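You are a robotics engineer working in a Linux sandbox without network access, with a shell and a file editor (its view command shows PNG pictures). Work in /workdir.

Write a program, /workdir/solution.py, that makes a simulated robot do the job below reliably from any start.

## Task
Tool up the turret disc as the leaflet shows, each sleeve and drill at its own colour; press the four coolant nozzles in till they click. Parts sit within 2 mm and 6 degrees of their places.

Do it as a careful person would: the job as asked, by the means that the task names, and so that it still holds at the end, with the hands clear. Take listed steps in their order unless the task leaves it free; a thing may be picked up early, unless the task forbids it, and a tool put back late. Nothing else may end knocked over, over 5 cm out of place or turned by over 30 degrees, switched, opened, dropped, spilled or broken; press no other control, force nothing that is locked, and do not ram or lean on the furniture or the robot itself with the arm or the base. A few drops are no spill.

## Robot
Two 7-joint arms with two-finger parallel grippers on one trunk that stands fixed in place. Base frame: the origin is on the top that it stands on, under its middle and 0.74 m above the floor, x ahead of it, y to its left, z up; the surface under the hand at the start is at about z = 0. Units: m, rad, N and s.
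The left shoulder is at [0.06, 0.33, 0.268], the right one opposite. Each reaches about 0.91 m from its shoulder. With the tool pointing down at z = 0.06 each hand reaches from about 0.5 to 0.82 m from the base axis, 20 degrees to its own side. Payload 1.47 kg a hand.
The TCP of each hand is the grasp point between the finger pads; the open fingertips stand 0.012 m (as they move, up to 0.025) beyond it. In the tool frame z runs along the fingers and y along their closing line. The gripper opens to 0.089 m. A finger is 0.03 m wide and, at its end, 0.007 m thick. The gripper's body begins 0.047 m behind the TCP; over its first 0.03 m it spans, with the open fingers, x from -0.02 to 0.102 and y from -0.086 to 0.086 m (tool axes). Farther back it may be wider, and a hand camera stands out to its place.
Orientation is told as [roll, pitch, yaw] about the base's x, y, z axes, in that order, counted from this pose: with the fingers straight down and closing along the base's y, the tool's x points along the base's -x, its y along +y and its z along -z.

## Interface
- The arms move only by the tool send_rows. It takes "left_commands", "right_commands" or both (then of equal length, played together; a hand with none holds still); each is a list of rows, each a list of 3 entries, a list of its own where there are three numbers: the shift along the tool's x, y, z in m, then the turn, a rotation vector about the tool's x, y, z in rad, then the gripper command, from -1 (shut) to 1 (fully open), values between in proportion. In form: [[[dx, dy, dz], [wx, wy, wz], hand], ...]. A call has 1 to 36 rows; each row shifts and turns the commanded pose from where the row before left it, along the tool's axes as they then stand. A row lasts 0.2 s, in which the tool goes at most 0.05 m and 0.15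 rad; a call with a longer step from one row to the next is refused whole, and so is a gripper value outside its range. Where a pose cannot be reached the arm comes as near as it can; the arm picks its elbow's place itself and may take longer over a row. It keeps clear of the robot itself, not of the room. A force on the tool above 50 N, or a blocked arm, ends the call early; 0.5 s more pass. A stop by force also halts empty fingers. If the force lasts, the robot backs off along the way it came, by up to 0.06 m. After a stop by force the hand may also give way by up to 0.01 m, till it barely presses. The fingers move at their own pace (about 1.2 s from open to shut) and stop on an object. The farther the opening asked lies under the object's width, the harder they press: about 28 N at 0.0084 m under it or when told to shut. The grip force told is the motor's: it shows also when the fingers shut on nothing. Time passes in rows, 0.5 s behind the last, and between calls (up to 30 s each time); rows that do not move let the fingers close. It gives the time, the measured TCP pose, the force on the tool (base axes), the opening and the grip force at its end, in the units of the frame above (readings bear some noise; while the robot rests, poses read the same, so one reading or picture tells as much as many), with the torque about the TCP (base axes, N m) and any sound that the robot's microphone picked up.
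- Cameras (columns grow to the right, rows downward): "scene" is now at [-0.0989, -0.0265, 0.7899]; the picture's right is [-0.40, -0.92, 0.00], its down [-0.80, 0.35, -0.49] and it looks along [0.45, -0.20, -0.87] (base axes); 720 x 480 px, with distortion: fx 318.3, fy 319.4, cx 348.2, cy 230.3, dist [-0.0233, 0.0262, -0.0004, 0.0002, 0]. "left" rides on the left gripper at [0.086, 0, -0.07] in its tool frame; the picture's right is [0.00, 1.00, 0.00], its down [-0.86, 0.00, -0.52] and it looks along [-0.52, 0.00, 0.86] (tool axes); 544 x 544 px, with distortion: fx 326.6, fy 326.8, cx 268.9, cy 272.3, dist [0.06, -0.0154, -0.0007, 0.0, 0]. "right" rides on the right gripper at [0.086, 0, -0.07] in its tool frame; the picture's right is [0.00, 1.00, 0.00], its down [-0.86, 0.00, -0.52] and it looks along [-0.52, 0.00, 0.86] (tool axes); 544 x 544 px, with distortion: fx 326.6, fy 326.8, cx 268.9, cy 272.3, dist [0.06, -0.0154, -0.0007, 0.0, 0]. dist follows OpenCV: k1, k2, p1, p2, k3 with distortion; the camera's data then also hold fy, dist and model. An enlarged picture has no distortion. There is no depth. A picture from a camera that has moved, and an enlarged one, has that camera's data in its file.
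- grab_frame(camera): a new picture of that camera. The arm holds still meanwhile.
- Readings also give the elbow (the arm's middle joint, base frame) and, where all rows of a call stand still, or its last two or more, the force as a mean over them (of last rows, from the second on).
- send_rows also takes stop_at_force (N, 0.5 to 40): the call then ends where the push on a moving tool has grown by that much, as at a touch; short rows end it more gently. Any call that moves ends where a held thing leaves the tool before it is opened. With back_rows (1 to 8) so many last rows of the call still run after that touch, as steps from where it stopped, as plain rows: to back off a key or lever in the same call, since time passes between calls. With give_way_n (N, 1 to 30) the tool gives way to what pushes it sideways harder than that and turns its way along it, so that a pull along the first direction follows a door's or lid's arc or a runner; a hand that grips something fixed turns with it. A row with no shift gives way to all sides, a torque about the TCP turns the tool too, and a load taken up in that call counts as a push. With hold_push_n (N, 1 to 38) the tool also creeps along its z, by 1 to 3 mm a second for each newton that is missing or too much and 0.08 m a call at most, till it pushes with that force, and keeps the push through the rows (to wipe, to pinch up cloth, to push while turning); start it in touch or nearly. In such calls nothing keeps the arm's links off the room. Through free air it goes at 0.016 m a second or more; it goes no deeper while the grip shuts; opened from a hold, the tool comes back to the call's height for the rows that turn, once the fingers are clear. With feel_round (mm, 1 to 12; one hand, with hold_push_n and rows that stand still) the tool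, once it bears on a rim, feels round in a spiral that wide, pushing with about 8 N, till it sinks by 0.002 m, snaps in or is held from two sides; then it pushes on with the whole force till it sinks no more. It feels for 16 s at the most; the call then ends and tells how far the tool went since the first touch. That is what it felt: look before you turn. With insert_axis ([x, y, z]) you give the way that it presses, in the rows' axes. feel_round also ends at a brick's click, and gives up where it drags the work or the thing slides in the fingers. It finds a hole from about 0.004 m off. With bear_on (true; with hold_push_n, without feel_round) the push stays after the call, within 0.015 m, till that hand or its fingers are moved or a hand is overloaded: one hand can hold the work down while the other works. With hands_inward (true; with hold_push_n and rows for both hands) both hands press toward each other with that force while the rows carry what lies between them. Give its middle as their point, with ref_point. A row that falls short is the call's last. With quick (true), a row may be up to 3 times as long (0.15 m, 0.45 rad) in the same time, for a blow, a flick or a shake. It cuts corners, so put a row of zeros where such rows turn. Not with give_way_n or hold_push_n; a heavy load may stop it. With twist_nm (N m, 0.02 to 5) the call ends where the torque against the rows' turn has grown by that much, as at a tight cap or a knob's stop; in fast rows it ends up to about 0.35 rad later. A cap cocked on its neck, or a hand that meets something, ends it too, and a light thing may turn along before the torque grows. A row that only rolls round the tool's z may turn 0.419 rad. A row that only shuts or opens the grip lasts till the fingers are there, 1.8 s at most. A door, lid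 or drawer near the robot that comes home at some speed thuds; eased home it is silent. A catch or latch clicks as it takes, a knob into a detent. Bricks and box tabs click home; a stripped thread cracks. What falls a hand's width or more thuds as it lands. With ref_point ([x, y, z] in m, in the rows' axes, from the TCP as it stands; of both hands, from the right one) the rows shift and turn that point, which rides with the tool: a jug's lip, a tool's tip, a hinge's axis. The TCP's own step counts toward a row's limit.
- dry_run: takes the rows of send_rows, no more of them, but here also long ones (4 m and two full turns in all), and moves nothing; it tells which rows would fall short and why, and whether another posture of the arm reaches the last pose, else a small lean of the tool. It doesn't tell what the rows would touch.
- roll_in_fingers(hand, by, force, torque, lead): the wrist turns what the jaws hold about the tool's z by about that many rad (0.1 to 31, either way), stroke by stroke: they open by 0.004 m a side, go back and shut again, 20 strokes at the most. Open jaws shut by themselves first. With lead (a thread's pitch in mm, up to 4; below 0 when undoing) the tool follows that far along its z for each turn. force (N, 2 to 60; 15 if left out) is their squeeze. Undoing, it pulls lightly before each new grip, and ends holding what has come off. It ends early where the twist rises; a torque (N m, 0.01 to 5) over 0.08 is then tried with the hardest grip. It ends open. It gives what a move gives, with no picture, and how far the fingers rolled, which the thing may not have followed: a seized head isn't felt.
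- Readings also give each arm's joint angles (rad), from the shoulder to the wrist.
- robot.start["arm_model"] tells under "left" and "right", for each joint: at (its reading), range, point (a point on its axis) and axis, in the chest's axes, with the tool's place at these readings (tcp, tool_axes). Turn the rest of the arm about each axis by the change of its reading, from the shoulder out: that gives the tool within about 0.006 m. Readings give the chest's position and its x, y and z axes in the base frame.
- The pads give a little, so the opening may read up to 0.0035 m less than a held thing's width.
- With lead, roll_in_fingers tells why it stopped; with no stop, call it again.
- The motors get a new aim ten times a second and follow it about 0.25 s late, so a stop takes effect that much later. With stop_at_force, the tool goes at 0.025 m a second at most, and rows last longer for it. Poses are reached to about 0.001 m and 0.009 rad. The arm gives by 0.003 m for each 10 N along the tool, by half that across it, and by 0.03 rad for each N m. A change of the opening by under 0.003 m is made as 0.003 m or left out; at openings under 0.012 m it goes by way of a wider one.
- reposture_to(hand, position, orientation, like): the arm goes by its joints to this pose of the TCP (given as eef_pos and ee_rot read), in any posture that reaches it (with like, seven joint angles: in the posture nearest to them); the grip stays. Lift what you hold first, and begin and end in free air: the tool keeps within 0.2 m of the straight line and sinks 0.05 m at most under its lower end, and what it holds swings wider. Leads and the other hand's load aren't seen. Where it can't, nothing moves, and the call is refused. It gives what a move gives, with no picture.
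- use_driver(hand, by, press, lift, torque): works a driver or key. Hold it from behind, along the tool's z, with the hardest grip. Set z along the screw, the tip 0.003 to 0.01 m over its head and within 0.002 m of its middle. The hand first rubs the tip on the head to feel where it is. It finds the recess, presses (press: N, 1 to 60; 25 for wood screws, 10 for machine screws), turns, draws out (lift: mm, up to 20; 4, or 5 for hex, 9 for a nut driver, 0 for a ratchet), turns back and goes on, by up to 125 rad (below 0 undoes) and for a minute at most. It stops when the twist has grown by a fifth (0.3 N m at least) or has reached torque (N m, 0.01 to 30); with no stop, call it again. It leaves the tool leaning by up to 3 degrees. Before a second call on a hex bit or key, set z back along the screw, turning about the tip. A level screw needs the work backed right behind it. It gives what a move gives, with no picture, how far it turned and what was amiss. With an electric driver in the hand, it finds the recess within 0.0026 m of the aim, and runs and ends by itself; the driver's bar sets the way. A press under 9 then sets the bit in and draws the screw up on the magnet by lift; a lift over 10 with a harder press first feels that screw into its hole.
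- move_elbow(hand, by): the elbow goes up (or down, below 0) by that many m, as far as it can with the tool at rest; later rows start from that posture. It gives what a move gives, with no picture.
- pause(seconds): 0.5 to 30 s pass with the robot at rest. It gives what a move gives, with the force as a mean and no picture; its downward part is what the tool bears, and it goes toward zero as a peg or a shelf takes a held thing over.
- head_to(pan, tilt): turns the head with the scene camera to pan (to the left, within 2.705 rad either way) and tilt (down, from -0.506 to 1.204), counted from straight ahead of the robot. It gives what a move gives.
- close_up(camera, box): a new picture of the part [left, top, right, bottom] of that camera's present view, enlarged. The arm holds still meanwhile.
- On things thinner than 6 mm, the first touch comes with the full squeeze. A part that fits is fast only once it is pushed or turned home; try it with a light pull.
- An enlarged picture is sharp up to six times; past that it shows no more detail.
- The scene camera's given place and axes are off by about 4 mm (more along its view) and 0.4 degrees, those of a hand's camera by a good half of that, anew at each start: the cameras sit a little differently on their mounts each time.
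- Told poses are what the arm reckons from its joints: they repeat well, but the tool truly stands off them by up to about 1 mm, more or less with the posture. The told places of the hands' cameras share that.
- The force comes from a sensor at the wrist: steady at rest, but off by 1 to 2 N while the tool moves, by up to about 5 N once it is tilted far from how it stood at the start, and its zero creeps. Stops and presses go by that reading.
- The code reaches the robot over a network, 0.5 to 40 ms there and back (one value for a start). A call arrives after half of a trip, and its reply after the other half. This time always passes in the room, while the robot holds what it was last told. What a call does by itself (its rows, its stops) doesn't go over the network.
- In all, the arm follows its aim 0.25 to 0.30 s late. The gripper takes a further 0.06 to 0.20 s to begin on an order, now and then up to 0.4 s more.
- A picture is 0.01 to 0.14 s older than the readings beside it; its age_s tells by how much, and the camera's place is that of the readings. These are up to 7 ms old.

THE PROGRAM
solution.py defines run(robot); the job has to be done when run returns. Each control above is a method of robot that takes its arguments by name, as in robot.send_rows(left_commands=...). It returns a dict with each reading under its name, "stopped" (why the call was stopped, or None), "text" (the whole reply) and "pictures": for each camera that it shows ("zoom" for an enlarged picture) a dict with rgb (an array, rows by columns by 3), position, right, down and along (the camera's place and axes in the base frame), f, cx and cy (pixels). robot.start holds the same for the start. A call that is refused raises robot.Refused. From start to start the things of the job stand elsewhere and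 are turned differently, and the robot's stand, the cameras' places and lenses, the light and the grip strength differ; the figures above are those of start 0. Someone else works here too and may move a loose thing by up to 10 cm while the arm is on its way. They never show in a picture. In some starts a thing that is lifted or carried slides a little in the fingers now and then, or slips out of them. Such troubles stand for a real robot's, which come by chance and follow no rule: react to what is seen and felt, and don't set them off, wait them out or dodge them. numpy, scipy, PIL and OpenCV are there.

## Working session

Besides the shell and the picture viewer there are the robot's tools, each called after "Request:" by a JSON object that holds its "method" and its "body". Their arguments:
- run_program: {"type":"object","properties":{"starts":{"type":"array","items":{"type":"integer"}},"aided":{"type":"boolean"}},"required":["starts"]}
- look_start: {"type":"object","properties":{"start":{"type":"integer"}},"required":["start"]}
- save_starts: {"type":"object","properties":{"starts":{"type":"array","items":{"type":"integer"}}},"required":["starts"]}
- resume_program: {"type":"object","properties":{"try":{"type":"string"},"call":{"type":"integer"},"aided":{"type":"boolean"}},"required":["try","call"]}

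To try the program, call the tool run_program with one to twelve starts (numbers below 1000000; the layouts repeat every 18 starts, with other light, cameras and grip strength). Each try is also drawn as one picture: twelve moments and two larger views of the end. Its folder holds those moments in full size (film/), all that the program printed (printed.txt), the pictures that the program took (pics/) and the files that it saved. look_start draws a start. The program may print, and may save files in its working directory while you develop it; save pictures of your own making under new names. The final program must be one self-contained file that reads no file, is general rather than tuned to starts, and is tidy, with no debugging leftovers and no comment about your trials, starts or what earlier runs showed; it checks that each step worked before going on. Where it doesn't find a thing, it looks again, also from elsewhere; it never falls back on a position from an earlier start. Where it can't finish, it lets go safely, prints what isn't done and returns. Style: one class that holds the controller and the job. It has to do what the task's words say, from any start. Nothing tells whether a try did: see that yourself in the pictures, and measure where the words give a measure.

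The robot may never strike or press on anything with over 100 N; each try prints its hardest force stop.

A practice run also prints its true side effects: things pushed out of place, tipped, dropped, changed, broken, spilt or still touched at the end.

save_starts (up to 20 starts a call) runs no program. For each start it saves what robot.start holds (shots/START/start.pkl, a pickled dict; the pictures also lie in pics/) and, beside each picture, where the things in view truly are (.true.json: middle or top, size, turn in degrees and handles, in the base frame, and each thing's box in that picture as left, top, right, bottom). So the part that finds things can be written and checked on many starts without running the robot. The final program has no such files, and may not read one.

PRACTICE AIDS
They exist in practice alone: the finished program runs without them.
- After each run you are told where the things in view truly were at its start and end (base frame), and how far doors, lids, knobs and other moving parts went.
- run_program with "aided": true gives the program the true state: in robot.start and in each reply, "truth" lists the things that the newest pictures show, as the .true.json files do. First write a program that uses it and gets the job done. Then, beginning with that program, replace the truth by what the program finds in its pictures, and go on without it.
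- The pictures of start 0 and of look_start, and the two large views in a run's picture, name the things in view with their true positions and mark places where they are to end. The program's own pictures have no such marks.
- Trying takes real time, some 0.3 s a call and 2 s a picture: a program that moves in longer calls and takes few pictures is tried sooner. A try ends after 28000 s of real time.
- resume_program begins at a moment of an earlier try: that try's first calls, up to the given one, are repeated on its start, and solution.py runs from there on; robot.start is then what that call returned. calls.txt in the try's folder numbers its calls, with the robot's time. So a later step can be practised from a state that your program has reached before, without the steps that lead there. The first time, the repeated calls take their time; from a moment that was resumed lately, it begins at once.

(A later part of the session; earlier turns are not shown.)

```bash
cd /workdir; sed -n 620,1160p job.py
```

```text
    @staticmethod
    def linearise(view, edges, pivot):
        """Where the edges lie in the picture, their normals, and how they move with a nudge about the pivot."""
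        uv = project(view, edges[:, :3])
        along = project(view, edges[:, :3] + 1e-4 * edges[:, 3:]) - uv
        normal = along[:, ::-1] * (1, -1) / np.linalg.norm(along, axis=1, keepdims=True)
        local = moved(inverse(pivot), edges[:, :3])
        slopes = [(project(view, moved(pivot @ nudge(step), local)) - uv) / 1e-5 for step in 1e-5 * np.eye(6)]
        return uv, normal, np.stack(slopes, -1)

    def scan(self, sights, pivot, span):
        """The nudge within the span that lays the edges on most contrast in their views, from coarse to fine."""
        best, span = np.zeros(6), np.array(span, float)
        while True:
            pose = pivot @ nudge(best)
            lines = [self.linearise(view, moved_edges(pose @ inverse(pivot), edges[::len(edges) // 350 + 1]), pose)
                     for view, edges in sights]
            pixels = span * np.max([np.sqrt((slopes ** 2).sum(1).mean(0)) for _, _, slopes in lines], 0)
            scale = 1.0
            while np.prod(2 * np.round(pixels / scale) + 1) > 5000:
                scale *= 1.2
            counts = np.round(pixels / scale).astype(int)
            pitch = span / np.maximum(counts, 1)
            steps = np.array(list(itertools.product(*[range(-n, n + 1) for n in counts]))) * pitch
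            score = sum(edginess(sample(contrast(view.image, scale), uv + np.einsum("nij,kj->kni", slopes, steps)),
                                 normal).mean(1) for (view, _), (uv, normal, slopes) in zip(sights, lines))
            best = step_of(nudge(best) @ nudge(steps[score.argmax()]))
            if scale == 1.0:
                return best
            span = np.where(counts > 0, np.minimum(1.6 * pitch, 0.7 * span), span)

    @staticmethod
    def offsets(view, uv, normal, window):
        """For each edge point, how far along its normal the picture has an edge, and whether it has one."""
        steps = np.arange(-window - 1, window + 1.01, 0.5)
        line = uv[:, None] + normal[:, None] * steps[:, None]
        aside = normal[:, None, ::-1] * (1, -1)
        profile = sum(sample(view.image, line + shift * aside) for shift in (-1.5, 0, 1.5)) / 3
        change = np.linalg.norm(profile[:, 2:] - profile[:, :-2], axis=2)
        before, here, after = change[:, :-2], change[:, 1:-1], change[:, 2:]
        peaks = np.where((here >= before) & (here > after), here, 0)
        index = np.arange(len(uv)), peaks.argmax(1)
        between = 0.5 * (before - after)[index] / np.minimum((before - 2 * here + after)[index], -1e-6)
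        return steps[2:-2][index[1]] + 0.5 * np.clip(between, -1, 1), peaks[index] > 3.5

    def fit(self, views, things, pivot, span, doubt):
        """Moves the things as one onto their edges in the views; gives the share of edges that agree.

        span is how far to search, doubt how far each of the six freedoms is likely to be off,
        both about the pivot.
        """
        total = np.zeros(6)
        for window in (None, 3.0, 2.0, 1.5, 1.5):
            sights = [(view, edges) for view in views if len(edges := self.edges_in(view, things)) >= 25]
            if not sights:
                return 0.0
            if window is None:
                step = self.scan(sights, pivot, span)
            else:
                rows = []
                for view, edges in sights:
                    uv, normal, slopes = self.linearise(view, edges, pivot)
                    rows.append((*self.offsets(view, uv, normal, window), np.einsum("ni,nij->nj", normal, slopes)))
                offset, found, rates = map(np.concatenate, zip(*rows))
                step, stiff = np.zeros(6), 1 / np.square(doubt)
                for _ in range(5):
                    weighted = rates.T * found / (1 + ((offset - rates @ step) / (0.3 * window)) ** 2)
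                    step = np.linalg.solve(weighted @ rates + np.diag(stiff), weighted @ offset - stiff * total)
            change = pivot @ nudge(step) @ inverse(pivot)
            for thing in things:
                thing.pose = change @ thing.pose
            total, pivot = total + step, pivot @ nudge(step)
        agree = float((found & (np.abs(offset - rates @ step) < 1.0)).mean())
        self.note("fit", things[0].name, len(offset), round(agree, 2), np.round(total * 1000, 2))
        return agree

    def group(self, fixture):
        return [fixture] + [part for part in self.parts if part.on is fixture]

    def fit_or_keep(self, view, things, pivot, span, doubt, enough):
        """Gives the agreement of a fit if that is enough; else it leaves the things as they were and gives 0."""
        before = [thing.pose for thing in things]
        agree = self.fit([view], things, pivot, span, doubt)
        if agree >= enough:
            return agree
        for thing, pose in zip(things, before):
            thing.pose = pose
        return 0.0

    def relocate(self, fixture, pose):
        change = pose @ inverse(fixture.pose)
        for thing in self.group(fixture):
            thing.pose = change @ thing.pose

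    def measure(self, view, fixture, local, span=0.004):
        """Measures a fixture with all that is on it, best at a place given in its own frame."""
        turn = 0.002 if fixture.name == "disc" and span < 0.01 else min(0.12, 8 * span)
        yaw = yaw_of(fixture.pose @ local)
        agree = self.fit_or_keep(view, self.group(fixture), fixture.pose @ local, (span, span, 0, 0, 0, turn),
                                 (2 * span, 2 * span, 0.001, 0.002, 0.002, turn), 0.35)
        at = fixture.pose @ local
        self.relocate(fixture, upright(*at[:3, 3], yaw if turn < 0.01 else yaw_of(at)) @ inverse(local))
        return agree

    # ------------------------------------------------------------ finding the things

    def pattern(self, name, pitch):
        """How a fixture looks from above, and the height at which to compare it."""
        half, z = {"disc": ((0.1, 0.1), HUB_TOP), "rack": ((0.07, 0.135), 0.032),
                   "block": ((0.065, 0.145), BLOCK_TOP)}.get(name, ((0.06, 0.15), 0.052))
        x, y = np.meshgrid(*[np.arange(-round(h / pitch), round(h / pitch) + 1) * pitch for h in half])
        image = np.full((*x.shape, 3), PAINT["steel" if name == "disc" else "table"], np.float32)

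        def spot(centre, radius, paint):
            image[np.hypot(x - centre[0], y - centre[1]) < radius] = PAINT[paint]

        if name == "disc":
            spot((0, 0), 0.073, "hub")
            for number in range(1, 9):
                spot(station_pose(number)[:2, 3], 0.01, "hole")
            for colour, number in COLOUR_STATIONS.items():
                spot(station_pose(number, NOZZLE_CIRCLE)[:2, 3], 0.013, colour)
        elif name in CARRIERS:
            image[(abs(x) < 0.04) & (abs(y) < 0.13)] = PAINT["carrier"]
            for slot, kind in zip(CARRIER_SLOTS, CARRIERS[name]):
                spot((0, slot), 0.017 if kind == "stopper" else 0.024, kind)
        else:
            image[(abs(x) < (0.05 if name == "rack" else 0.035)) & (abs(y) < 0.115)] = PAINT["wood"]
            for slot, colour in zip(RACK_SLOTS, SLEEVES):
                if name == "rack":
                    spot((SLEEVE_ROW, slot), 0.017, colour)
                else:
                    spot((0, slot), 0.007, "print")
        for part in self.parts:
            if part.home.name == name and part.on is not part.home:
                spot(part.slot[:2, 3], 0.025, "carrier" if name in CARRIERS else "wood")
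                spot(part.slot[:2, 3], part.shape.turned[0][0], "hole")
        return cv2.GaussianBlur(colour_features(image), (0, 0), 1.0), z

    def spot_fixture(self, view, name, near=None):
        """The best match of a fixture's colours in a wide view, anywhere or near a pose: its likeness and pose."""
        pitch = 0.006
        pattern, z = self.pattern(name, pitch)
        features = cv2.GaussianBlur(colour_features(view.rgb), (0, 0), 2.0)
        features -= np.median(features, axis=(0, 1))
        if near is None:
            middle = view.eye[:3, 3] + view.eye[:3, 2] * (z - view.eye[2, 3]) / view.eye[2, 2]
            halves, yaws = (0.54, 0.54), np.arange(0, 2 * PI, PI / 30)
        else:
            middle = np.r_[near[:2, 3], z]
            halves, yaws = (0.2, 0.28), yaw_of(near) + np.arange(-10, 11) * PI / 30
        grid = np.stack(np.meshgrid(*[np.arange(-half, half, pitch) for half in halves], [0.0]), -1)[:, :, 0]
        best = (-1.0, None)
        for yaw in yaws:
            plane = upright(*middle, yaw)
            uv = project(view, moved(plane, grid)).astype(np.float32)
            above = cv2.remap(features, uv[..., 0], uv[..., 1], cv2.INTER_LINEAR)
            above += np.random.default_rng(0).normal(0, 0.04, above.shape).astype(np.float32)
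            _, likeness, _, (column, line) = cv2.minMaxLoc(cv2.matchTemplate(above, pattern, cv2.TM_CCOEFF_NORMED))
            if likeness > best[0]:
                x, y, _ = moved(plane, grid[line + pattern.shape[0] // 2, column + pattern.shape[1] // 2])
                best = (likeness, upright(x, y, 0, yaw))
        return best

    def spot_leaflet(self, views):
        """The leaflet's pose, from its eight drawings; it faces the robot from behind the disc."""
        across, up = (g.ravel() for g in np.meshgrid(np.linspace(-0.2, 0.2, 33), np.linspace(0.03, 0.85, 19)))
        inked = np.hypot((across % 0.102 - 0.051) / 0.046, np.minimum(abs(up - 0.2), abs(up - 0.64)) / 0.135) < 1
        ink = inked * np.where((across > 0) & (up < 0.4) | (across < -0.1) & (up > 0.4), 1.0, 0.55)
        face = np.c_[across, -0.094 + 0.15 * up, 0.262 * up]
        shades = [cv2.GaussianBlur(colour_features(view.rgb)[..., 0], (0, 0), 3.0) for view in views]

        def likeness(poses):
            cloud = np.array([moved(pose, face) for pose in poses])
            scores = []
            for view, shade in zip(views, shades):
                uv = project(view, cloud)
                seen = ((uv > 0) & (uv < len(shade))).all(2) & (uv[..., 1] < 0.6 * len(shade))
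                count = np.maximum(seen.sum(1, keepdims=True), 1)
                a, b = ((v - (v * seen).sum(1, keepdims=True) / count) * seen for v in (-sample(shade, uv)[..., 0], ink))
                scores.append((a * b).sum(1) / np.sqrt((a * a).sum(1) * (b * b).sum(1) + 1e-6) * seen.mean(1) ** 0.5)
            return np.max(scores, 0)

        best = self.fixtures["disc"].pose @ upright(-0.26, 0, 0, PI / 2)
        for shift, turn, count in ((0.18, 0.5, 9), (0.02, 0.06, 4)):
            shifts = np.linspace(-shift, shift, 2 * count + 1)
            poses = [best @ upright(x, y, 0, yaw) for x in shifts for y in shifts[2:-2] for yaw in np.linspace(-turn, turn, 9)]
            scores = likeness(poses)
            best = poses[scores.argmax()]
        return scores.max(), best

    def stock(self, name, pose):
        """Enters a fixture with the parts that it holds."""
        fixture = self.fixtures[name] = Record(name=name, shape=self.shapes[name], pose=pose, inspected=False, draws=0)
        slots = []
        if name in CARRIERS:
            slots = [(kind, upright(0, y, CARRIER_TOP)) for kind, y in zip(CARRIERS[name], CARRIER_SLOTS)]
        elif name == "rack":
            slots = [("nozzle", upright(NOZZLE_ROW, y, RACK_TOP)) for y in RACK_SLOTS]
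            slots += [(colour + " sleeve", upright(SLEEVE_ROW, y, RACK_TOP)) for colour, y in zip(SLEEVES, RACK_SLOTS)]
        elif name == "block":
            slots = [("green drill", upright(0, y, DRILL_FOOT)) for y in RACK_SLOTS]
        self.parts += [Record(name=kind, shape=self.shapes[kind], pose=pose @ slot, on=fixture, home=fixture, slot=slot,
                              last=None, grip=None, failed=[]) for kind, slot in slots]

    def find_free_spots(self, views):
        """Places where the views show bare table all round, the nearest to the disc first."""
        patch = np.vstack([level(polygon(radius, int(radius * 1500) + 1), 0) for radius in np.arange(0, 0.085, 0.004)])
        disc, spots = self.fixtures["disc"].pose, []
        grid = [moved(disc, (x, y, 0)) for x, y in itertools.product(np.arange(-0.6, 0.61, 0.04), repeat=2)]
        for view in views:
            features = cv2.GaussianBlur(colour_features(view.rgb), (0, 0), 1.5)
            marks = np.abs(features - cv2.GaussianBlur(features, (0, 0), 4.0)).max(2, keepdims=True)
            table = np.median(features, axis=(0, 1))
            for spot in grid:
                uv = project(view, spot + patch)[None]
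                if (uv.min() > 0 and uv.max() < len(marks) and sample(marks, uv).max() < 0.035
                        and np.abs(sample(features, uv) - table).mean((0, 1)).max() < 0.15):
                    spots.append(spot)
        for spot in sorted(spots, key=lambda spot: np.linalg.norm(spot - disc[:3, 3])):
            handy = any(0.3 < self.polar(frame(spot), hand)[1] < 0.56 for hand in HANDS)
            if handy and all(np.linalg.norm(spot - other) > 0.1 for other in self.free_spots):
                self.free_spots.append(spot)

    def survey_views(self):
        """Wide views from above: first where the hands work, then farther round."""
        stops = [("left", -0.6, 0.42), ("right", -0.9, 0.42), ("right", -0.1, 0.42), ("right", 0.7, 0.42),
                 ("right", 0.5, 0.25), ("right", -0.4, 0.25), ("right", 0.2, 0.52), ("left", -1.0, 0.3),
                 ("left", 0.1, 0.42), ("left", 0.9, 0.42)]
        for hand, bearing, distance in stops:
            self.switch(hand)
            self.rise()
            self.follow(self.sweep([self.polar_now(), np.array([bearing, distance, 0.46, PI / 2, 0.2, 0])]))
            yield self.look()

    def survey(self):
        names = ["disc", *RACKS]
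        best, views = {name: (0.0, None) for name in names}, []
        for view in self.survey_views():
            views.append(view)
            for name in names:
                found = self.spot_fixture(view, name)
                self.note("spot", name, round(found[0], 2), np.round(step_of(found[1]), 3)[[0, 1, 5]])
                best[name] = max(best[name], found, key=lambda match: match[0])
            if len(views) >= 4 and min(likeness for likeness, _ in best.values()) > 0.7:
                break
        missing = [name for name in names if best[name][0] < 0.55]
        if missing:
            raise Lost("these were not found: " + ", ".join(missing))
        for name in names:
            self.stock(name, best[name][1])
        likeness, pose = self.spot_leaflet(views)
        self.note("leaflet", likeness, np.round(step_of(pose), 3))
        if likeness > 0.3:
            self.stock("leaflet", pose)
        self.find_free_spots(views)
        self.note("free", np.round(self.free_spots, 2).tolist())
        self.switch(min(HANDS, key=lambda hand: self.polar(best["disc"][1], hand)[1]))
< truncated lines 259-287 >
...esses[0]) @ guesses[1]), 3))
            for guess in guesses:
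                self.relocate(fixture, guess)
                view = self.look(moved(guess, corners))
                found.append((self.measure(view, fixture, top, 0.02), fixture.pose, view))
            agree, pose, view = max(found, key=lambda match: match[0])
            self.relocate(fixture, pose if agree else guesses[0])
            if agree and self.tell_colours(view, fixture):
                fixture.inspected = True
                return True
            doubtful = True
        return False

    def examine(self, fixture, hands=None):
        for hand in hands or self.hands():
            self.use(hand)
            if self.inspect(fixture):
                return
        raise Trouble(f"the {fixture.name} could not be measured")

    def tell_colours(self, view, fixture):
        kind = {"rack": "sleeve", "block": "drill"}.get(fixture.name)
        if not kind or fixture.inspected:
            return True
        parts = [part for part in self.group(fixture) if part.name.endswith(kind)]
        features = colour_features(view.rgb)
        bright = features[features[..., 0] > np.percentile(features[..., 0], 70)]
        grey = np.median(bright[:, 1:], axis=0)
        misfit = []
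        for part in parts:
            spots = level(polygon(0.013, 12), FLANGE)
            if kind == "drill":
                toward = moved(inverse(part.pose), view.eye[:3, 3])[:2]
                spots = np.array([(*toward * 0.0065 / np.linalg.norm(toward), z) for z in (0.042, 0.043, 0.044)])
            tint = np.median(sample(features, project(view, moved(part.pose, spots))), axis=0)[1:] - grey
            wanted = np.array([colour_features(PAINT[colour])[1:] for colour in DRILLS])
            misfit.append(np.abs(wrapped(np.arctan2(*wanted.T) - np.arctan2(*tint))))
        order = linear_sum_assignment(misfit)[1]
        self.note("colours", np.round(misfit, 2).tolist())
        if np.array(misfit)[range(len(parts)), order].max() > 0.6:
            return False
        for part, index in zip(parts, order):
            part.name = f"{list(DRILLS)[index]} {kind}"
            part.shape = self.shapes[part.name]
        return True

    def calibrate(self):
        """Finds how the camera sits on the hand, from views of the disc with the wrist turned."""
        disc = self.fixtures["disc"]
        top = upright(z=HUB_TOP)
        if not self.inspect(disc):
            raise Trouble("the disc could not be measured")
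        marks = level(np.vstack([polygon(0.09, 8), polygon(0.045, 4)]), HUB_TOP)
        centre = self.polar(disc.pose)
        records = []
        for height, twist, tilt in ((0.30, 0.6, 0.3), (0.19, 0.6, 0), (0.19, 2.3, 0), (0.19, 4.0, 0), (0.19, 5.7, 0),
                                    (0.30, 5.7, 0), (0.30, 4.0, 0.3), (0.30, 2.3, 0)):
            goal = self.from_polar((centre[0], min(centre[1], 0.6), height, twist, tilt, 0))
            if self.clearance([goal], self.outline(self.width())) < 0.02 or not self.try_travel(goal):
                continue
            view = self.look(self.around(disc.pose @ top, 0.11))
            things = self.group(disc)
            before = [thing.pose for thing in things]
            if self.fit([view], things, disc.pose @ top, (0.008, 0.008, 0, 0, 0, 0.03), [0.01] * 3 + [0.03] * 3) > 0.4:
                shown = marks[self.unhidden(view, moved(disc.pose, marks))]
                records.append((view, shown, project(view, moved(disc.pose, shown))))
            for thing, pose in zip(things, before):
                thing.pose = pose
        if len(records) < 3:
            raise Trouble("the camera could not be calibrated")
        mount = self.mount[self.hand]
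        doubt = np.array([0.002] * 3 + [0.005] * 3 + [0.02, 0.02, 0.0006, 0.002, 0.002, 0.1])

        def misfit(x):
            errors = [x / doubt]
            for view, shown, uv in records:
                view.eye = view.tool @ mount @ nudge(x[:6])
                errors.append((project(view, moved(pose @ nudge(x[6:]), shown)) - uv).ravel() / view.f / 0.002)
            return np.concatenate(errors)

        pose = upright(*disc.pose[:2, 3], 0, yaw_of(disc.pose))
        result = least_squares(misfit, np.zeros(12), x_scale=doubt)
        self.note("calibrated", len(records), np.round(result.x * 1000, 2), np.round(result.fun[12:].std(), 3))
        self.mount[self.hand] = mount @ nudge(result.x[:6])
        self.relocate(disc, pose @ nudge(result.x[6:] * (1, 1, 1, 0, 0, 1)))
        self.calibrated.add(self.hand)

    # ------------------------------------------------------------ finding a part that fell

    def templates(self, shape, pitch):
        """A part's edges from all sides: its turn before the camera, and rows of direction, row and column."""
        view = Record(eye=frame((0, 0, 2), DOWN), f=0.3 / pitch, centre=np.full(2, 200.0), rgb=np.zeros((400, 400)),
                      tool=upright(z=3), opening=0)
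        blind = Record(shape=shape, pose=None)
        step = min(2.2 * pitch / np.linalg.norm(shape.edges[:, :3] - shape.middle, axis=1).max(), 0.25)
        for polar in np.arange(0.1, PI, 0.22):
            for azimuth in np.linspace(0, 2 * PI, int(26 * np.sin(polar)) + 1 if shape.keyed else 1, endpoint=False):
                turn = Rotation.from_euler("zy", [azimuth, polar])
                blind.pose = view.eye @ frame((0, 0, 0.3), turn.as_matrix()) @ frame(-shape.middle)
                uv, normal, _ = self.linearise(view, self.edges_in(view, [blind], [blind]), blind.pose)
                angles = np.arctan2(normal[:, 1], normal[:, 0])
                _, keep = np.unique(np.round(np.c_[uv / 2.5, angles % PI / 0.8]), axis=0, return_index=True)
                for roll in np.arange(0, 2 * PI, step):
                    points = (uv[keep] - view.centre) @ (1, 1j) * np.exp(1j * roll)
                    pixels = np.round(np.c_[(angles[keep] + roll) * 8 / PI, points.imag, points.real]).astype(int)
                    yield polar, Rotation.from_euler("z", roll) * turn, pixels

    def guesses(self, view, part, point):
        """Poses near a point at which the part's edges match the view, the best few for each way it may lean."""
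        pitch = 0.001 if part.shape.grips[0].width < 0.02 else 0.002
        size, margin = int(0.12 / pitch), 36
        reach = (np.arange(size + 2 * margin) - margin - size // 2) * pitch
        grid = np.stack(np.meshgrid(reach, reach, [0.0]), -1)[:, :, 0]
        eye = view.eye[:3, 3]
        unknown = np.ones(view.rgb.shape[:2], np.float32)
        for other in self.parts:
            for solid in other.shape.solids if other.pose is not None else ():
                uv = np.clip(project(view, moved(other.pose, solid)), -5000, 5000)
                cv2.fillConvexPoly(unknown, cv2.convexHull(uv.round().astype(np.int32)), 0)
        axes = Rotation.align_vectors([point - eye], [view.eye[:3, 2]])[0].as_matrix() @ view.eye[:3, :3]
        planes = [frame(eye + axes[:, 2] * (z - eye[2]) / axes[2, 2], axes) for z in point[2] + np.array([-0.03, 0, 0.035])]
        smooth = cv2.GaussianBlur(view.image, (0, 0), 1.2 * view.f * pitch)
        maps = np.zeros((8, len(planes), *grid.shape[:2]), np.uint16)
        for depth, plane in enumerate(planes):
            uv = project(view, moved(plane, grid))
            products = contrast(sample(smooth, uv), 1.0) * sample(unknown, uv)
            for way, angle in enumerate(np.arange(8) * PI / 8):
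                edges = cv2.dilate(edginess(products, np.array([np.cos(angle), np.sin(angle)])), np.ones((3, 3)))
                maps[way, depth] = 200 * cv2.GaussianBlur(edges, (0, 0), 0.8)
        matches = {}
        for polar, turn, pixels in self.templates(part.shape, pitch):
            score = sum(maps[way % 8, :, y:y + size, x:x + size] for way, y, x in pixels + (0, margin, margin))
            depth, y, x = np.unravel_index(score.argmax(), score.shape)
            centre = moved(planes[depth], grid[y + margin, x + margin])
            matches.setdefault(polar, []).append(((score.max() / 200 - 0.3 * len(pixels)) / len(pixels) ** 0.5, centre, turn))
        poses = []
        for group in matches.values():
            kept = []
            for score, centre, turn in sorted(group, key=lambda match: -match[0]):
                if score < 0.5 or len(kept) == 3:
                    break
                if all(np.linalg.norm(centre - c) > 0.04 or (turn * t.inv()).magnitude() > 0.5 for c, t in kept):
                    kept.append((centre, turn))
                    aside = Rotation.align_vectors([centre - eye], [axes[:, 2]])[0].as_matrix()
                    poses.append(frame(centre, aside @ axes @ turn.as_matrix()) @ frame(-part.shape.middle))
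        return poses

    def settle(self, views, part, pose):
        """Fits a loose part from a guess made in the first view; gives the evidence, the agreement and the pose."""
        part.pose, shape = pose, part.shape
        along = Rotation.align_vectors([moved(pose, shape.middle) - views[0].eye[:3, 3]], [(0, 0, 1)])[0].as_matrix()
        for seen, span in ((views[:1], (0.002, 0.002, 0.02, 0.15, 0.15, 0.1)), (views, (0.001, 0.001, 0.03, 0.1, 0.1, 0))):
            agree = self.fit(seen, [part], frame(moved(part.pose, shape.middle), along), span, (0.003, 0.003, 0.03, 0.2, 0.2, 0.2))
            if agree < 0.3:
                break
        shown = sum(len(self.edges_in(view, [part])) for view in views) / len(views) / len(shape.edges)
        body = shape.corners[shape.corners[:, 2] >= shape.sunk - shape.stem]
        rests = (self.clearance([part.pose], body, [part]) > -0.004
                 and self.clearance([part.pose], shape.corners, [part]) < 0.004)
        pose, part.pose = part.pose, None
        return (agree - 0.35) * shown * rests, agree, pose

    def views_of(self, point, half, turn):
        """Enlarged pictures of a place from two sides, as far as the hand can have them."""
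        views = []
        for yaw in self.polar(frame(point))[0] + turn + np.array([2, 6, 1, 5, 3, 7, 0, 4]) * PI / 4:
            if (len(views) < 2 and all(abs(wrapped(yaw - yaw_of(view.tool))) > 1.3 for view in views)
                    and self.view_from(point, 0.3, yaw)):
                views.append(self.look(self.around(frame(point), half)))
        return views

    def spot_part(self, part, place):
        """The part's pose if it lies near that place and new views bear that out."""
        over_disc = np.linalg.norm(place - self.fixtures["disc"].pose[:2, 3]) < 0.12
        point = np.r_[place, 0.11 if over_disc else 0.05]
        self.unwind()
        views = self.views_of(point, 0.115, 0)
        if len(views) < 2:
            return None
        found = [self.settle(views, part, pose) for pose in (part.last, part.home.pose @ part.slot)]
        if not any(evidence > 0.2 and agree > 0.78 for evidence, agree, _ in found):
            found += [self.settle(order, part, pose)
                      for order in (views, views[::-1]) for pose in self.guesses(order[0], part, point)]
        evidence, agree, pose = max(found, key=lambda match: match[0])
        self.note("spotted", part.name, np.round(point, 3), round(evidence, 2), round(agree, 2), np.round(step_of(pose), 3))
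        if evidence < 0.08:
            return None
        middle = pose @ frame(part.shape.middle)
        views = self.views_of(middle[:3, 3], 0.07, PI / 4)
        if len(views) < 2:
            return None
        turns = [(0, 0, 0), (PI, 0, 0), *0.25 * np.eye(3)[:2], *-0.25 * np.eye(3)[:2]]
        turns += [(0, 0, turn) for turn in np.arange(1, 8) * PI / 4 if part.shape.keyed]
        found = [self.settle(views, part, middle @ nudge([0, 0, 0, *turn]) @ frame(-part.shape.middle))
                 for turn in turns]
        evidence, agree, pose = max(found, key=lambda match: match[0])
        self.note("confirmed", round(evidence, 2), round(agree, 2), np.round(step_of(pose), 3), round(pose[2, 2], 2))
        return pose if evidence > 0.12 and agree > 0.55 else None

    def search(self, part):
        """Looks for a part, first where it was last known and in its slot, then farther and farther round."""
        self.opening[self.hand] = OPEN
        for fixture in self.fixtures.values():
            if fixture.name in RACKS and np.linalg.norm(fixture.pose[:2, 3] - part.last[:2, 3]) < 0.2:
                self.examine(fixture)
        shifts = [0.085 * np.array(shift) for shift in itertools.product(range(-3, 4), repeat=2)]
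        places = [part.last[:2, 3] + shift for shift in sorted(shifts, key=np.linalg.norm)[:37]]
        slot = part.home.pose @ part.slot
        if np.linalg.norm(slot[:2, 3] - places[0]) > 0.03:
            places.insert(1, slot[:2, 3])
        for hand in self.hands():
            self.use(hand)
            for place in places:
                part.pose = self.spot_part(part, place)
                if part.pose is not None:
                    if not part.shape.keyed:
                        part.pose = part.pose @ upright(yaw=np.arctan2(part.pose[2, 1], part.pose[2, 0]))
                    miss = inverse(slot) @ part.pose
                    if self.stands_in(part, slot) and miss[2, 3] < 0.004:
                        part.on, part.pose = part.home, slot @ upright(yaw=yaw_of(miss))
                    return
        raise Lost(f"the {part.name} is nowhere to be seen")

    @staticmethod
    def stands_in(part, seat):
        miss = inverse(seat) @ part.pose
        return np.hypot(*miss[:2, 3]) < 0.0025 and miss[2, 2] > 0.995 and miss[2, 3] < part.shape.sunk - 0.001

    def lose_track(self, part):
        """Notes that a part has to be looked for before the work on it goes on."""
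        part.last = self.tool() @ self.in_hand if part is self.held else part.pose
        part.pose = part.on = self.held = None

    # ------------------------------------------------------------ planning a move

    @staticmethod
    def hover_height(part):
        """How far from its grasp the hand stands to look at a part, and how far it lifts it."""
        return max(0.06, part.shape.sunk + part.shape.hold + 0.012)

    @staticmethod
    def pad_depth(part, grasps, direction):
        """How far the pads keep along a direction in the part's frame, at the least."""
        tip = fingertip(part.grip.width)
        corners = np.array([(x, 0, z, 1) for x in (-0.015, 0.015) for z in (tip, tip - 0.04)])
        return (np.asarray(direction) @ grasps[..., :3, :] @ corners.T).min(-1)

    def shortfall(self, part, grasps):
        """How far over its seat a part has to be let go, so that the fingertips stay clear."""
        return np.maximum(part.shape.sunk - part.shape.stem + 0.0015 - self.pad_depth(part, grasps, (0, 0, 1)), 0)

    def grasps(self, part, stage):
        """Groups of grasps, the handiest group first: the tool's poses in the part's frame, and their drawbacks.

        The part's grip is set to that of each group in turn.
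```

```bash
cd /workdir; sed -n 1160,1715p job.py
```

```text
        The part's grip is set to that of each group in turn.
        """
        shape = part.shape
        if part is self.held:
            if part.grip.stage <= stage:
                yield inverse(self.in_hand)[None], np.zeros(1)
            return
        part.grip = shape.grips[0]
        for tilts in ((0,), (0.1, -0.1), (0.2, -0.2), (0.4, -0.4)) if part.pose[2, 2] > 0.98 else ():
            turn, tilt = np.array(list(itertools.product(part.grip.turns, tilts))).T
            grasps = np.array([frame((0, 0, shape.tips + 0.015 * abs(np.sin(b))), tool_axes(a, b))
                               for a, b in zip(turn, tilt)])
            yield backed(grasps, fingertip(part.grip.width)), 0.3 * np.abs(np.sin(turn)) * shape.keyed
        for part.grip in [grip for grip in shape.grips if grip.stage <= stage and stage > 0]:
            yield self.slanted_grasps(part)

    def slanted_grasps(self, part):
        """Grasps from all round on a part that leans or lies, with any bit of the pads."""
        grip, grasps, drawbacks = part.grip, [], []
        for turn, tilt in itertools.product(grip.turns, np.radians(np.arange(-180, 180, 12))):
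            axes = tool_axes(turn, tilt)
            closing, pointing = part.pose[2, :3] @ axes[:, 1:]
            if pointing < -0.3 and abs(closing) < (0.8 if part.shape.keyed else 0.3):
                for centre, across, deep in itertools.product(grip.centres, (0, 0.006, -0.006, 0.011, -0.011),
                                                              (0.004, 0.008, 0.014)):
                    grasps.append(frame(centre - axes @ (across, 0, fingertip(grip.width) - deep), axes))
                    drawbacks.append(0.005 / min(0.015 - abs(across), deep))
        grasps = np.reshape(grasps, (-1, 4, 4))
        depths = (inverse(grasps)[:, 2, :3] @ part.shape.corners.T).min(1) + inverse(grasps)[:, 2, 3]
        fits = (self.pad_depth(part, grasps, grip.beyond[:3]) >= grip.beyond[3]) & (depths > -0.04)
        return grasps[fits], np.array(drawbacks)[fits]

    def twist(self, poses, hand):
        x, y = np.moveaxis(poses[..., :2, 3] - self.shoulder[hand][:2], -1, 0)
        return (yaw_of(poses) - np.arctan2(y, x)) % (2 * PI)

    def strain(self, poses, hand):
        """How ill these poses suit the arm; infinite where they cannot be had."""
        stretches, bends = self.posture([poses, raised(poses, 0.07), backed(poses, 0.07)], hand)
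        most, least, bend, twist = stretches.max(0), stretches.min(0), bends.min(0), self.twist(poses, hand)
        distance, wrist = (np.linalg.norm(pose[..., :2, 3] - self.shoulder[hand][:2], axis=-1)
                           for pose in (poses, backed(poses, 0.2)))
        possible = ((most < 0.646) & (least > 0.136) & (wrist > 0.15) & (abs(twist - PI) < PI - 0.15) & (bend > 0.2)
                    & (poses[..., 2, 2] < -0.25))
        excesses = (60 * (most - 0.62), 60 * (0.16 - least), 30 * (0.2 - wrist), abs(twist - PI) - 2.4,
                    5 * (0.4 - bend), 15 * (0.24 - distance) * np.maximum(np.cos(twist), 0))
        return np.where(possible, np.maximum(excesses, 0).sum(0) + 3 * (1 + poses[..., 2, 2]) ** 2, np.inf)

    def crowding(self, pose, part, points):
        """The want of room at a pose where the hand takes or leaves a part, and on the way there."""
        room = self.clearance([pose], points, [part])
        if room < 0.001:
            return np.inf
        ways = [raised] if pose[2, 2] < -0.999 else [raised, backed]
        above = self.clearance([way(pose, length) for way in ways for length in (0.015, 0.045, 0.08)], points, [part])
        return np.inf if above < 0.001 else 0.002 / room + 0.003 / above

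    def takes(self, part, grasps, costs, hand, points):
        """For each direction of the tool, the best of these grasps that the hand can have: (cost, grasp)."""
        if part is self.held:
            return list(zip(costs, grasps))
        poses, best = part.pose @ grasps, {}
        costs = costs + self.strain(poses, hand)
        for failed in part.failed:
            costs[np.abs((poses - failed) * (1, 1, 1, 20)).max((1, 2)) < 0.08] = np.inf
        for index in np.argsort(costs):
            key = tuple(grasps[index, :3, :3].round(2).ravel())
            least = best.get(key, [np.inf])[0]
            if costs[index] < least and (cost := costs[index] + self.crowding(poses[index], part, points)) < least:
                best[key] = cost, grasps[index]
        return list(best.values())

    def ranked(self, part, takes, goal, hand, points):
        """Pairs of a grasp and a place of the goal, the best first."""
        pairs, queue, crowdings = [], [], {}
        for cost, grasp in takes:
            twist = self.twist(part.pose @ grasp, hand)
            places = raised(goal.places, self.shortfall(part, grasp) * (goal.stage == 1))
            puts = goal.on.pose @ places @ grasp
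            swings = abs(twist - self.twist(puts, hand)) + abs(twist - self.twist(self.aim[hand], hand))
            for total, place in zip(cost + self.strain(puts, hand) + 0.05 * swings, places):
                if total < np.inf:
                    queue.append((total, len(pairs), False))
                    pairs.append((grasp, place))
        heapq.heapify(queue)
        while queue:
            total, index, complete = heapq.heappop(queue)
            grasp, place = pairs[index]
            if complete:
                yield grasp, place
                continue
            put = raised(goal.on.pose @ place @ grasp, self.shortfall(part, grasp) * (goal.stage == 0))
            key = tuple((put.round(3) + 0.0).ravel())
            if key not in crowdings:
                crowdings[key] = self.crowding(put, part, points)
            if crowdings[key] < np.inf:
                heapq.heappush(queue, (total + crowdings[key], index, True))

    def options(self, part, goal, hand):
        """Ways for a hand to take the part to a goal, the best first: (grasp, place)."""
        for grasps, drawbacks in self.grasps(part, goal.stage) if len(goal.places) else ():
            points = np.vstack([self.outline(part.grip.gap), self.outline(part.grip.width)])
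            short = self.shortfall(part, grasps) * (goal.stage < 2)
            allowed = short <= (part.shape.sunk + 0.006 if goal.stage else 0.002)
            costs = drawbacks + 50 * short + 300 * np.maximum(short - 0.7 * part.shape.sunk, 0)
            takes = self.takes(part, grasps[allowed], costs[allowed], hand, points)
            yield from itertools.islice(self.ranked(part, takes, goal, hand, points), 10 if goal.stage < 2 else 60)

    def passable(self, part, grasp, seat):
        """Whether the working hand can go all the way with that grasp."""
        hover, put = self.hover_height(part), seat @ grasp
        poses, start = [], self.polar_now()
        if part is not self.held:
            take = part.pose @ grasp
            poses = next(self.routes(start, self.polar(backed(take, hover)), self.outline(part.grip.gap)), None)
            if not poses:
                return False
            poses, start = poses + [take, raised(take, hover)], self.polar(raised(take, hover))
        keep = range(max(len(poses) - 3, 0), len(poses))
        carried = self.outline(part.grip.width, part, inverse(grasp))
        back = next(self.routes(start, self.polar(raised(put, hover)), carried, [part]), None)
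        return bool(back) and self.in_reach(poses + back + [put], [*keep, len(poses) + len(back) - 1])

    def on_table(self, part, attitudes):
        """Poses of the part at the free spots, at all turns of these attitudes (tipped and spun)."""
        patch = level(polygon(0.06, 24), 0.015)
        spots = [spot for spot in self.free_spots if self.clearance([frame(spot)], patch, [part]) > 0.005]
        poses = [upright(*spot, turn) @ nudge([0, 0, 0, 0, tip, 0]) @ upright(0, 0, -part.shape.top / 2, spin)
                 for spot in spots[:4] for turn in TURNS for tip, spin in attitudes]
        return [raised(pose, -moved(pose, part.shape.corners)[:, 2].min()) for pose in poses]

    def goals(self, part, local):
        """The stages that a part may be taken to: the disc, its slot, lying ready to be stood up, or lying anyhow."""
        shape, turns = part.shape, [upright(yaw=turn) for turn in TURNS]
        body = shape.points[shape.points[:, 2] >= shape.sunk - shape.stem] + (0, 0, 0.004)
        spins = TURNS[:1] if part.name in BIT_ENDS else TURNS[::3] if shape.keyed else TURNS
        stages = [(self.fixtures["disc"], [local] if shape.keyed else [local @ turn for turn in turns]),
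                  (part.home, [part.slot @ turn for turn in turns
                               if self.clearance([part.home.pose @ part.slot @ turn], body, [part]) > 0.003]),
                  (self.table, self.on_table(part, [(-PI / 2, spin) for spin in spins])),
                  (self.table, self.on_table(part, [(-PI / 2, PI / 2), (-PI / 2, -PI / 2), (PI, 0)]))]
        return [Record(stage=stage, on=on, places=np.array(places)) for stage, (on, places) in enumerate(stages)]

    def leads_on(self, part, pose, goal):
        """Whether a hand could take the part from that pose to the goal."""
        before = part.pose, part.grip, self.held
        part.pose, self.held = pose, None
        found = any(next(self.options(part, goal, hand), None) for hand in self.hands())
        part.pose, part.grip, self.held = before
        return found

    def plan(self, part, local):
        """The next move of a part, as near to the disc as it can be got: (grasp, goal, place), or None."""
        goals, known = self.goals(part, local), {}
        if part is self.held:
            order = (1, 0, 2, 3)
        else:
            order = (0, 1) if part.on is part.home else range(0 if part.pose[2, 2] > 0.98 else 1, 4)
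        for goal, hand in itertools.product([goals[stage] for stage in order], self.hands()[:1 if self.held else 2]):
            for grasp, place in self.options(part, goal, hand):
                rest = goal.on.pose @ place
                if goal.stage == 1:
                    rest[2, 3] = (goal.on.pose @ part.slot)[2, 3]
                key = (goal.stage, *rest[:3, 0 if part.shape.keyed else 2:].round(3).ravel())
                if key not in known:
                    known[key] = goal.stage == 0 or self.leads_on(part, rest, goals[goal.stage - 1])
                if known[key]:
                    self.use(hand)
                    if self.passable(part, grasp, goal.on.pose @ place):
                        self.note("=====", part.name, hand, "to", goal.on.name, np.round(self.polar(part.pose @ grasp), 2),
                                  np.round(self.polar(goal.on.pose @ place @ grasp), 2), goal.stage, part.grip.width,
                                  round(float(self.shortfall(part, grasp)), 4))
                        return grasp, goal.on, place
        if part.failed:
            part.failed.clear()
            raise Trouble(f"every grasp of the {part.name} has been tried")
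        raise Lost(f"neither hand can move the {part.name}")

    # ------------------------------------------------------------ handling a part

    def check_pose(self, part):
        """Measures a part anew from where the hand is about to take it; gives whether it is there."""
        shape = part.shape
        view = self.look(self.around(part.pose, 0.055, 0, shape.top))
        if not part.on:
            return self.fit_or_keep(view, [part], frame(moved(part.pose, shape.middle)), (0.002, 0.002, 0, 0, 0, 0.03),
                                    (0.002, 0.002, 0.0002, 0.01, 0.01, 0.03), 0.4)
        turn = 0.1 if shape.keyed else 1e-6
        return (self.measure(view, part.on, inverse(part.on.pose) @ part.pose)
                and self.fit_or_keep(view, [part], part.pose, (0.001, 0.001, 0, 0, 0, turn),
                                     (0.0005, 0.0005, 1e-5, 1e-4, 1e-4, turn), 0.3))

    def take_hold(self, part, grasp):
        """Shuts the fingers on a part where it is; gives the tool's pose there."""
        shape = part.shape
        part.failed.append(part.pose @ grasp)
        self.opening[self.hand] = part.grip.gap
        self.travel(backed(part.pose @ grasp, self.hover_height(part)))
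        if not self.check_pose(part):
            part.failed.pop()
            self.lose_track(part)
            raise Trouble(f"the {part.name} is not where it was")
        take = part.pose @ grasp
        near = backed(take, fingertip(part.grip.width) - moved(inverse(grasp), shape.corners)[:, 2].min() + 0.004)
        self.shift_to(near)
        stopped = self.send(self.straight(near, take, 0.005) + [take], stop_at_force=8)
        self.note("down", stopped, self.force(), np.round(step_of(inverse(take) @ self.tool()) * 1000, 2))
        if not stopped:
            self.in_hand = inverse(self.tool()) @ part.pose
            self.in_hand[1, 3] = 0
            self.set_opening(0)
            self.note("shut", self.width(), self.force(), np.round(step_of(inverse(take) @ self.tool()) * 1000, 2))
        if stopped or abs(self.width() - part.grip.width) > 0.005:
            self.set_opening(part.grip.gap)
            self.lose_track(part)
            self.shift_to(near)
            raise Trouble(f"the fingers did not get hold of the {part.name}")
        part.failed.pop()
        return take

    def pick(self, part, grasp):
        take = self.take_hold(part, grasp)
        self.held, part.on = part, None
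        self.follow(self.straight(take, raised(take, 0.04), 0.008) + [raised(take, self.hover_height(part))])

    def headroom(self, part, shift=np.eye(4)):
        """The gap between a part's way up from its slot and the disc with the bits that are to stand out from it."""
        disc = self.fixtures["disc"]
        things = [disc] + [Record(shape=self.shapes[name], pose=disc.pose @ station_pose(HOLDER_STATIONS[name]))
                           for name in BIT_ENDS if name != part.name]
        way = [raised(shift @ part.pose, height) for height in np.arange(0.02, 0.08, 0.005)]
        return self.clearance(way, part.shape.points[part.shape.points[:, 2] >= 0], things=things)

    def draw_aside(self, part):
        """Draws a rack a little way from the disc by one of its parts, so that this part can come out."""
        rack = part.home
        outward = np.arctan2(*(part.pose - self.fixtures["disc"].pose)[1::-1, 3])
        shifts = [upright(length * np.cos(outward + turn), length * np.sin(outward + turn))
                  for length in np.arange(0.006, 0.035, 0.004) for turn in (0, 0.5, -0.5, 1, -1)]

        def merit(shift):
            room = self.clearance([shift @ rack.pose], rack.shape.edges[:, :3], self.group(rack))
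            return 3 * min(self.headroom(part, shift), 0.007) + min(room, 0.003) - 0.1 * np.linalg.norm(shift[:2, 3])

        shift = max(shifts, key=merit)
        self.note("draw aside", part.name, rack.name, self.headroom(part), shift[:2, 3], self.headroom(part, shift))
        goal = Record(stage=0, on=self.table, places=shift @ part.pose[None])
< truncated lines 248-264 >
...nd self.headroom(part) < 0.015:
                self.examine(part.home)
            if part.on is part.home and part.home.draws < 3 and self.headroom(part) < 0.002:
                part.home.draws += 1
                self.draw_aside(part)

    def measure_held(self, thorough=False):
        """Measures how the part sits in the fingers, where it may have slid and swung; gives whether it was seen."""
        part, shape = self.held, self.held.shape
        slack = self.slack(part, self.in_hand)
        expected = part.pose = self.tool() @ self.in_hand
        view = self.look(self.around(expected, part.grip.width / 2 + 0.012, -shape.stem - slack, shape.top))
        pivot = view.tool @ upright(z=fingertip(part.grip.width) - 0.005)
        turn = 0.05 if part.name == "boring holder" else 0.003
        best, pose = 0.0, expected
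        for swing in (0, 0.12, -0.12, 0.24, -0.24, 0.36, -0.36, 0.48, -0.48, 0.6, -0.6):
            span = (0.006, 0, 0.003, 0, 0.07, 0) if swing else (0.002, 0, 0.0025, 0, 0.05, 0)
            for slide in (0, *np.arange(0.004, slack, 0.004), -0.004):
                part.pose = pivot @ nudge([0, 0, 0, 0, swing, 0]) @ inverse(pivot) @ raised(expected, -slide)
                agree = self.fit([view], [part], pivot, span, (span[0] / 2, 0.0005, 0.003, 0.002, span[4] / 2, turn))
                agree -= 0.05 * (slide != 0) + 0.05 * (swing != 0)
                if agree > best:
                    best, pose = agree, part.pose
                if best > 0.7:
                    break
            if best > (0.7 if thorough or swing else 0.5):
                break
        part.pose = pose if best > 0.35 else expected
        self.note("held", round(best, 2), np.round(step_of(inverse(expected) @ part.pose) * 1000, 1))
        self.in_hand = inverse(view.tool) @ part.pose
        return best > 0.35

    def lower(self, goal, rim, force):
        """Lowers the tool toward a pose till it bears on something, slowly at the rim's height and at the end."""
        heights, height = [], self.aim[self.hand][2, 3] - goal[2, 3]
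        while height > -0.004:
            height -= 0.002 if height < 0.008 or -0.002 < height - rim < 0.007 else 0.005
            heights.append(height)
        stopped = self.send([raised(goal, height) for height in heights], stop_at_force=force)
        self.note("lower", str(stopped)[:20], self.force(), np.round(step_of(inverse(goal) @ self.tool()) * 1000, 2))
        self.check_hold(stopped)

    def press(self, most, enough, wiggle=0.0):
        """Presses down from a touch, in steps, till there is enough or the most force gets it no farther.

        Under load the arm gives outward as well as upward, so the aim also leans inward and
        yields to the side force that is left.  A wiggle about the upright eases a tight fit.
        """
        work = self.in_hand if self.held else np.eye(4)
        start, zero = (self.tool() @ work)[:3, 3], self.force()
        axes = (self.aim[self.hand] @ work)[:3, :3]
        bearing = self.polar(self.tool())[0]
        lean, side = np.array([-0.4 * np.cos(bearing), -0.4 * np.sin(bearing), -1]), np.zeros(2)
        here, push, stalls = start, np.zeros(3), 0
        for step in range(30):
            height = here[2]
            depth = self.tool()[2, 3] - self.aim[self.hand][2, 3] + np.clip(0.0006 * (most - push[2]), -0.002, 0.0022)
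            twisted = upright(yaw=wiggle * (-1) ** step)[:3, :3] @ axes
            goal = frame(np.r_[start[:2] + side, height] + lean * depth, twisted) @ inverse(work)
            stopped = self.send([goal, goal], loaded=True)
            self.check_hold(stopped)
            here, push = (self.tool() @ work)[:3, 3], self.force() - zero
            side += 0.00015 * push[:2] + 0.3 * (start - here)[:2]
            stalls = stalls + 1 if push[2] > most - 2 and height - here[2] < 0.0002 else 0
            self.note("press", np.round((here - start) * 1000, 1), np.round(push, 1), self.clicked)
            if stopped or enough(push[2]) or stalls > (3 if wiggle else 0):
                break
        relaxed = frame(here, axes) @ inverse(work)
        self.send(self.straight(self.aim[self.hand], relaxed, 0.006) + [relaxed])

    def check_hold(self, stopped):
        part = self.held
        if part and ("left the tool" in str(stopped) or self.width() < part.grip.width - 0.005):
            self.lose_track(part)
            raise Trouble(f"the {part.name} slipped out of the fingers")

    def push_home(self, part, seat):
        """Presses a part that stands in its hole with the fingertips; a nozzle till it clicks."""
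        opening = 0.022 if part.name == "boring holder" else 0
        axes = tool_axes(yaw_of(self.aim[self.hand]), 0)
        home = frame(moved(seat, (0, 0, part.shape.top + fingertip(opening))), axes)
        proud = max(part.pose[2, 3] - seat[2, 3], 0)
        self.opening[self.hand] = self.width()
        self.shift_to(raised(home, proud + 0.01))
        self.set_opening(opening)
        self.lower(home, proud, 3)
        self.press(42, lambda push: (self.clicked or part.name != "nozzle") and push > 12
                   and self.tool()[2, 3] < home[2, 3] + 0.001)
        self.note("pushed", self.clicked, np.round(step_of(inverse(home) @ self.tool()) * 1000, 2))
        proud = self.tool()[2, 3] - home[2, 3]
        self.shift_to(raised(home, max(proud, 0) + 0.01))
        return proud < 0.0013 and (self.clicked or part.name != "nozzle")

    def insert(self, seat, snaps):
        """Lowers the held part into its seat as far as the grip can push it; gives how proud it stands."""
        part = self.held
        goal = seat @ inverse(self.in_hand)

        def proud():
            return self.tool()[2, 3] - goal[2, 3]

        def enough(push):
            if snaps:
                return self.clicked or proud() < -0.0008
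            return proud() < 0.0008 or push < 2 and proud() < touch - 0.003

        for _ in range(4):
            self.lower(goal, part.shape.sunk, 6)
            touch = proud()
            if touch > 0.0008:
                self.press(18 if snaps else 14, enough, 0 if part.shape.keyed else 0.07)
            if snaps or not 0.0008 < proud() < touch - 0.003:
                break
        if proud() > 0.001 or snaps and not self.clicked:
            self.measure_held()
        part.pose = self.tool() @ self.in_hand
        return part.pose[2, 3] - seat[2, 3]

    def goes_in(self, fixture, local, attempt):
        """Measures the seat and the held part from over it, and sets the part in; gives whether that worked."""
        part, shape = self.held, self.held.shape
        part.pose = self.tool() @ self.in_hand
        view = self.look(self.around(raised(fixture.pose @ local, shape.sunk - shape.stem), 0.065))
        if not self.measure(view, fixture, local):
            self.examine(fixture, [self.hand])
            raise Trouble(f"the {fixture.name} is not where it was")
        self.measure_held(thorough=attempt > 0)
        on_disc, grasp = fixture is not part.home, inverse(self.in_hand)
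        seat = fixture.pose @ local
        if not on_disc:
            seat[2, 3] = (fixture.pose @ part.slot)[2, 3] + self.shortfall(part, grasp)
        put = raised(seat @ grasp, 0.003)
        if self.strain(put, self.hand) + self.crowding(put, part, self.outline(part.grip.width)) == np.inf:
            raise Trouble(f"the {part.name} has moved too far in the fingers")
        self.shift_to(raised(seat @ grasp, shape.sunk + 0.012))
        proud = self.insert(seat, on_disc and part.name == "nozzle")
        self.note("proud", round(proud * 1000, 1))
        if proud < (0.003 if shape.keyed or not on_disc else shape.sunk - (0.0025 if attempt < 2 else 0.001)):
            return True
        self.shift_to(raised(seat @ inverse(self.in_hand), self.hover_height(part)), 0.01)
        return False

    def put(self, fixture, local):
        """Carries the held part to a place on a fixture or on the table, lets go there and draws back."""
        part, hover = self.held, self.hover_height(self.held)
        self.clicked = False
        goal = fixture.pose @ local @ inverse(self.in_hand)
        self.travel(raised(goal, hover))
        if fixture is self.table:
            self.lower(goal, 0, 3)
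            part.pose = self.tool() @ self.in_hand
        elif not any(self.goes_in(fixture, local, attempt) for attempt in range(3)):
            raise Trouble(f"the {part.name} does not go in")
        self.held, part.on = None, fixture
        self.set_opening(part.grip.gap)
        proud = part.pose[2, 3] - (fixture.pose @ local)[2, 3]
        if fixture.name != "disc":
            self.lose_track(part)
        way = backed if fixture is self.table else raised
        self.shift_to(way(self.aim[self.hand], hover - max(proud, 0)), 0.02)

    def misplacement(self, part, local):
        """Looks at a part on the disc; gives its shift and turn from its place."""
        disc = self.fixtures["disc"]
        view = self.look(self.around(disc.pose @ local, 0.055, 0, part.shape.top))
        self.measure(view, disc, local)
        seat = disc.pose @ local
        part.pose = raised(seat, max(part.pose[2, 3] - seat[2, 3], 0))
        turn = 0.08 if part.shape.keyed else 1e-5
        agree = self.fit([view], [part], part.pose, (0.001, 0.001, 0.003, 0, 0, turn),
                         (0.0005, 0.0005, 0.003, 0.01, 0.01, turn))
        miss = step_of(inverse(seat) @ part.pose)
        self.note("sits", round(agree, 2), np.round(miss * 1000, 1))
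        return miss if agree > 0.3 else None

    def finish(self, part, local):
        """From over a part in its hole: presses it home where it needs that, and checks how it sits."""
        disc, viewpoint = self.fixtures["disc"], self.aim[self.hand]
        needs_push = part.name == "nozzle" and not self.clicked or part.pose[2, 3] - (disc.pose @ local)[2, 3] > 0.001
        for _ in range(3):
            felt_home = needs_push and self.push_home(part, disc.pose @ local)
            if felt_home:
                part.pose = disc.pose @ local
            if needs_push:
                self.opening[self.hand] = part.grip.gap
                self.shift_to(viewpoint, 0.02)
            miss = self.misplacement(part, local)
            if miss is None or abs(miss[5]) > 0.07:
                break
            needs_push = (needs_push and not felt_home or miss[2] > (0.004 if felt_home else 0.0012)
                          or np.hypot(*miss[3:5]) > 0.06)
            if not needs_push:
                part.pose = disc.pose @ local
                return
        self.lose_track(part)
        raise Trouble(f"the {part.name} does not sit right")

    # ------------------------------------------------------------ the job

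    def next_part(self, name):
        """A part of that name which is not yet on the disc; sleeves and drills are first told by colour."""
        for fixture in self.fixtures.values():
            kinds = [part.name.split()[-1] for part in self.parts if part.on is fixture]
            if name.split()[-1] in kinds and fixture.name in RACKS and not fixture.inspected:
                self.examine(fixture)
        for part in self.parts:
            if part.name == name and part.on is not self.fixtures["disc"]:
                return part
        raise Lost(f"there is no {name} left")

    def advance(self, part, local):
        """Takes a part one move nearer to its place on the disc; gives whether it sits there now."""
        disc = self.fixtures["disc"]
        grasp, fixture, place = self.plan(part, local)
        seat = disc.pose @ local
        if (fixture is disc and part is not self.held and self.stands_in(part, seat)
                and not (part.shape.keyed and abs(yaw_of(inverse(seat) @ part.pose)) > 0.05)):
            self.opening[self.hand], part.on = part.grip.gap, disc
            self.travel(raised(part.pose @ grasp, self.hover_height(part)))
        else:
            if part is not self.held:
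                self.pick(part, grasp)
            self.put(fixture, place)
        if fixture is disc:
            self.finish(part, place)
        return fixture is disc

    def back_off(self):
        """Goes straight up, as far as that can be done, after something went amiss."""
        start = self.aim[self.hand] = self.tool()
        if start[2, 3] < 0.22:
            stopped = self.send(self.straight(start, raised(start, 0.07), 0.01))
            if self.held and "left the tool" in str(stopped):
                self.lose_track(self.held)
        if self.held:
            self.held.pose = self.tool() @ self.in_hand

    def do_step(self, name, local):
        """Mounts one part, with new tries where something goes amiss."""
        part = None
        for _ in range(MOVES_PER_PART):
            try:
                self.unwind()
                if not self.held:
                    self.use(self.hand)
                    for lost in [other for other in self.parts if other.pose is None]:
                        self.search(lost)
                    self.make_room()
                part = part or self.next_part(name)
                if self.advance(part, local):
                    return
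            except (Trouble, self.robot.Refused) as trouble:
                print(f"Trying again, as {trouble}.")
                self.note("TROUBLE", trouble)
                self.back_off()
        raise Lost(f"the {name} could not be mounted")

    def let_go(self):
        """Sets down what the hand holds on whatever lies under it."""
        start = self.aim[self.hand]
        self.send(self.straight(start, raised(start, -start[2, 3]), 0.005), stop_at_force=3)
        self.set_opening(self.held.grip.gap)
        self.held = None
        self.back_off()

    def steps(self):
        colours = COLOUR_STATIONS.items()
        return ([("nozzle", station_pose(n, NOZZLE_CIRCLE, HUB_TOP)) for _, n in colours]
                + [(name, station_pose(n)) for name, n in HOLDER_STATIONS.items()]
                + [("boring holder", station_pose(n)) for _, n in colours]
                + [(colour + " sleeve", station_pose(n, z=DISC_TOP + BORE_TOP)) for colour, n in colours]
                + [(colour + " drill", station_pose(n, z=DISC_TOP + BORE_FLOOR)) for colour, n in colours])

    def run(self):
        try:
            if not self.fixtures:
                self.survey()
            while self.todo:
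                self.do_step(*self.todo[0])
                self.todo.pop(0)
        except (Trouble, Lost, self.robot.Refused) as trouble:
            print(f"Stopped, as {trouble}. Not done: {', '.join(name for name, _ in self.todo)}.")
        try:
            if self.held:
                self.let_go()
            self.park()
        except (Trouble, self.robot.Refused) as trouble:
            print(f"The hand could not be taken aside, as {trouble}.")


def run(robot):
    TurretJob(robot).run()
```

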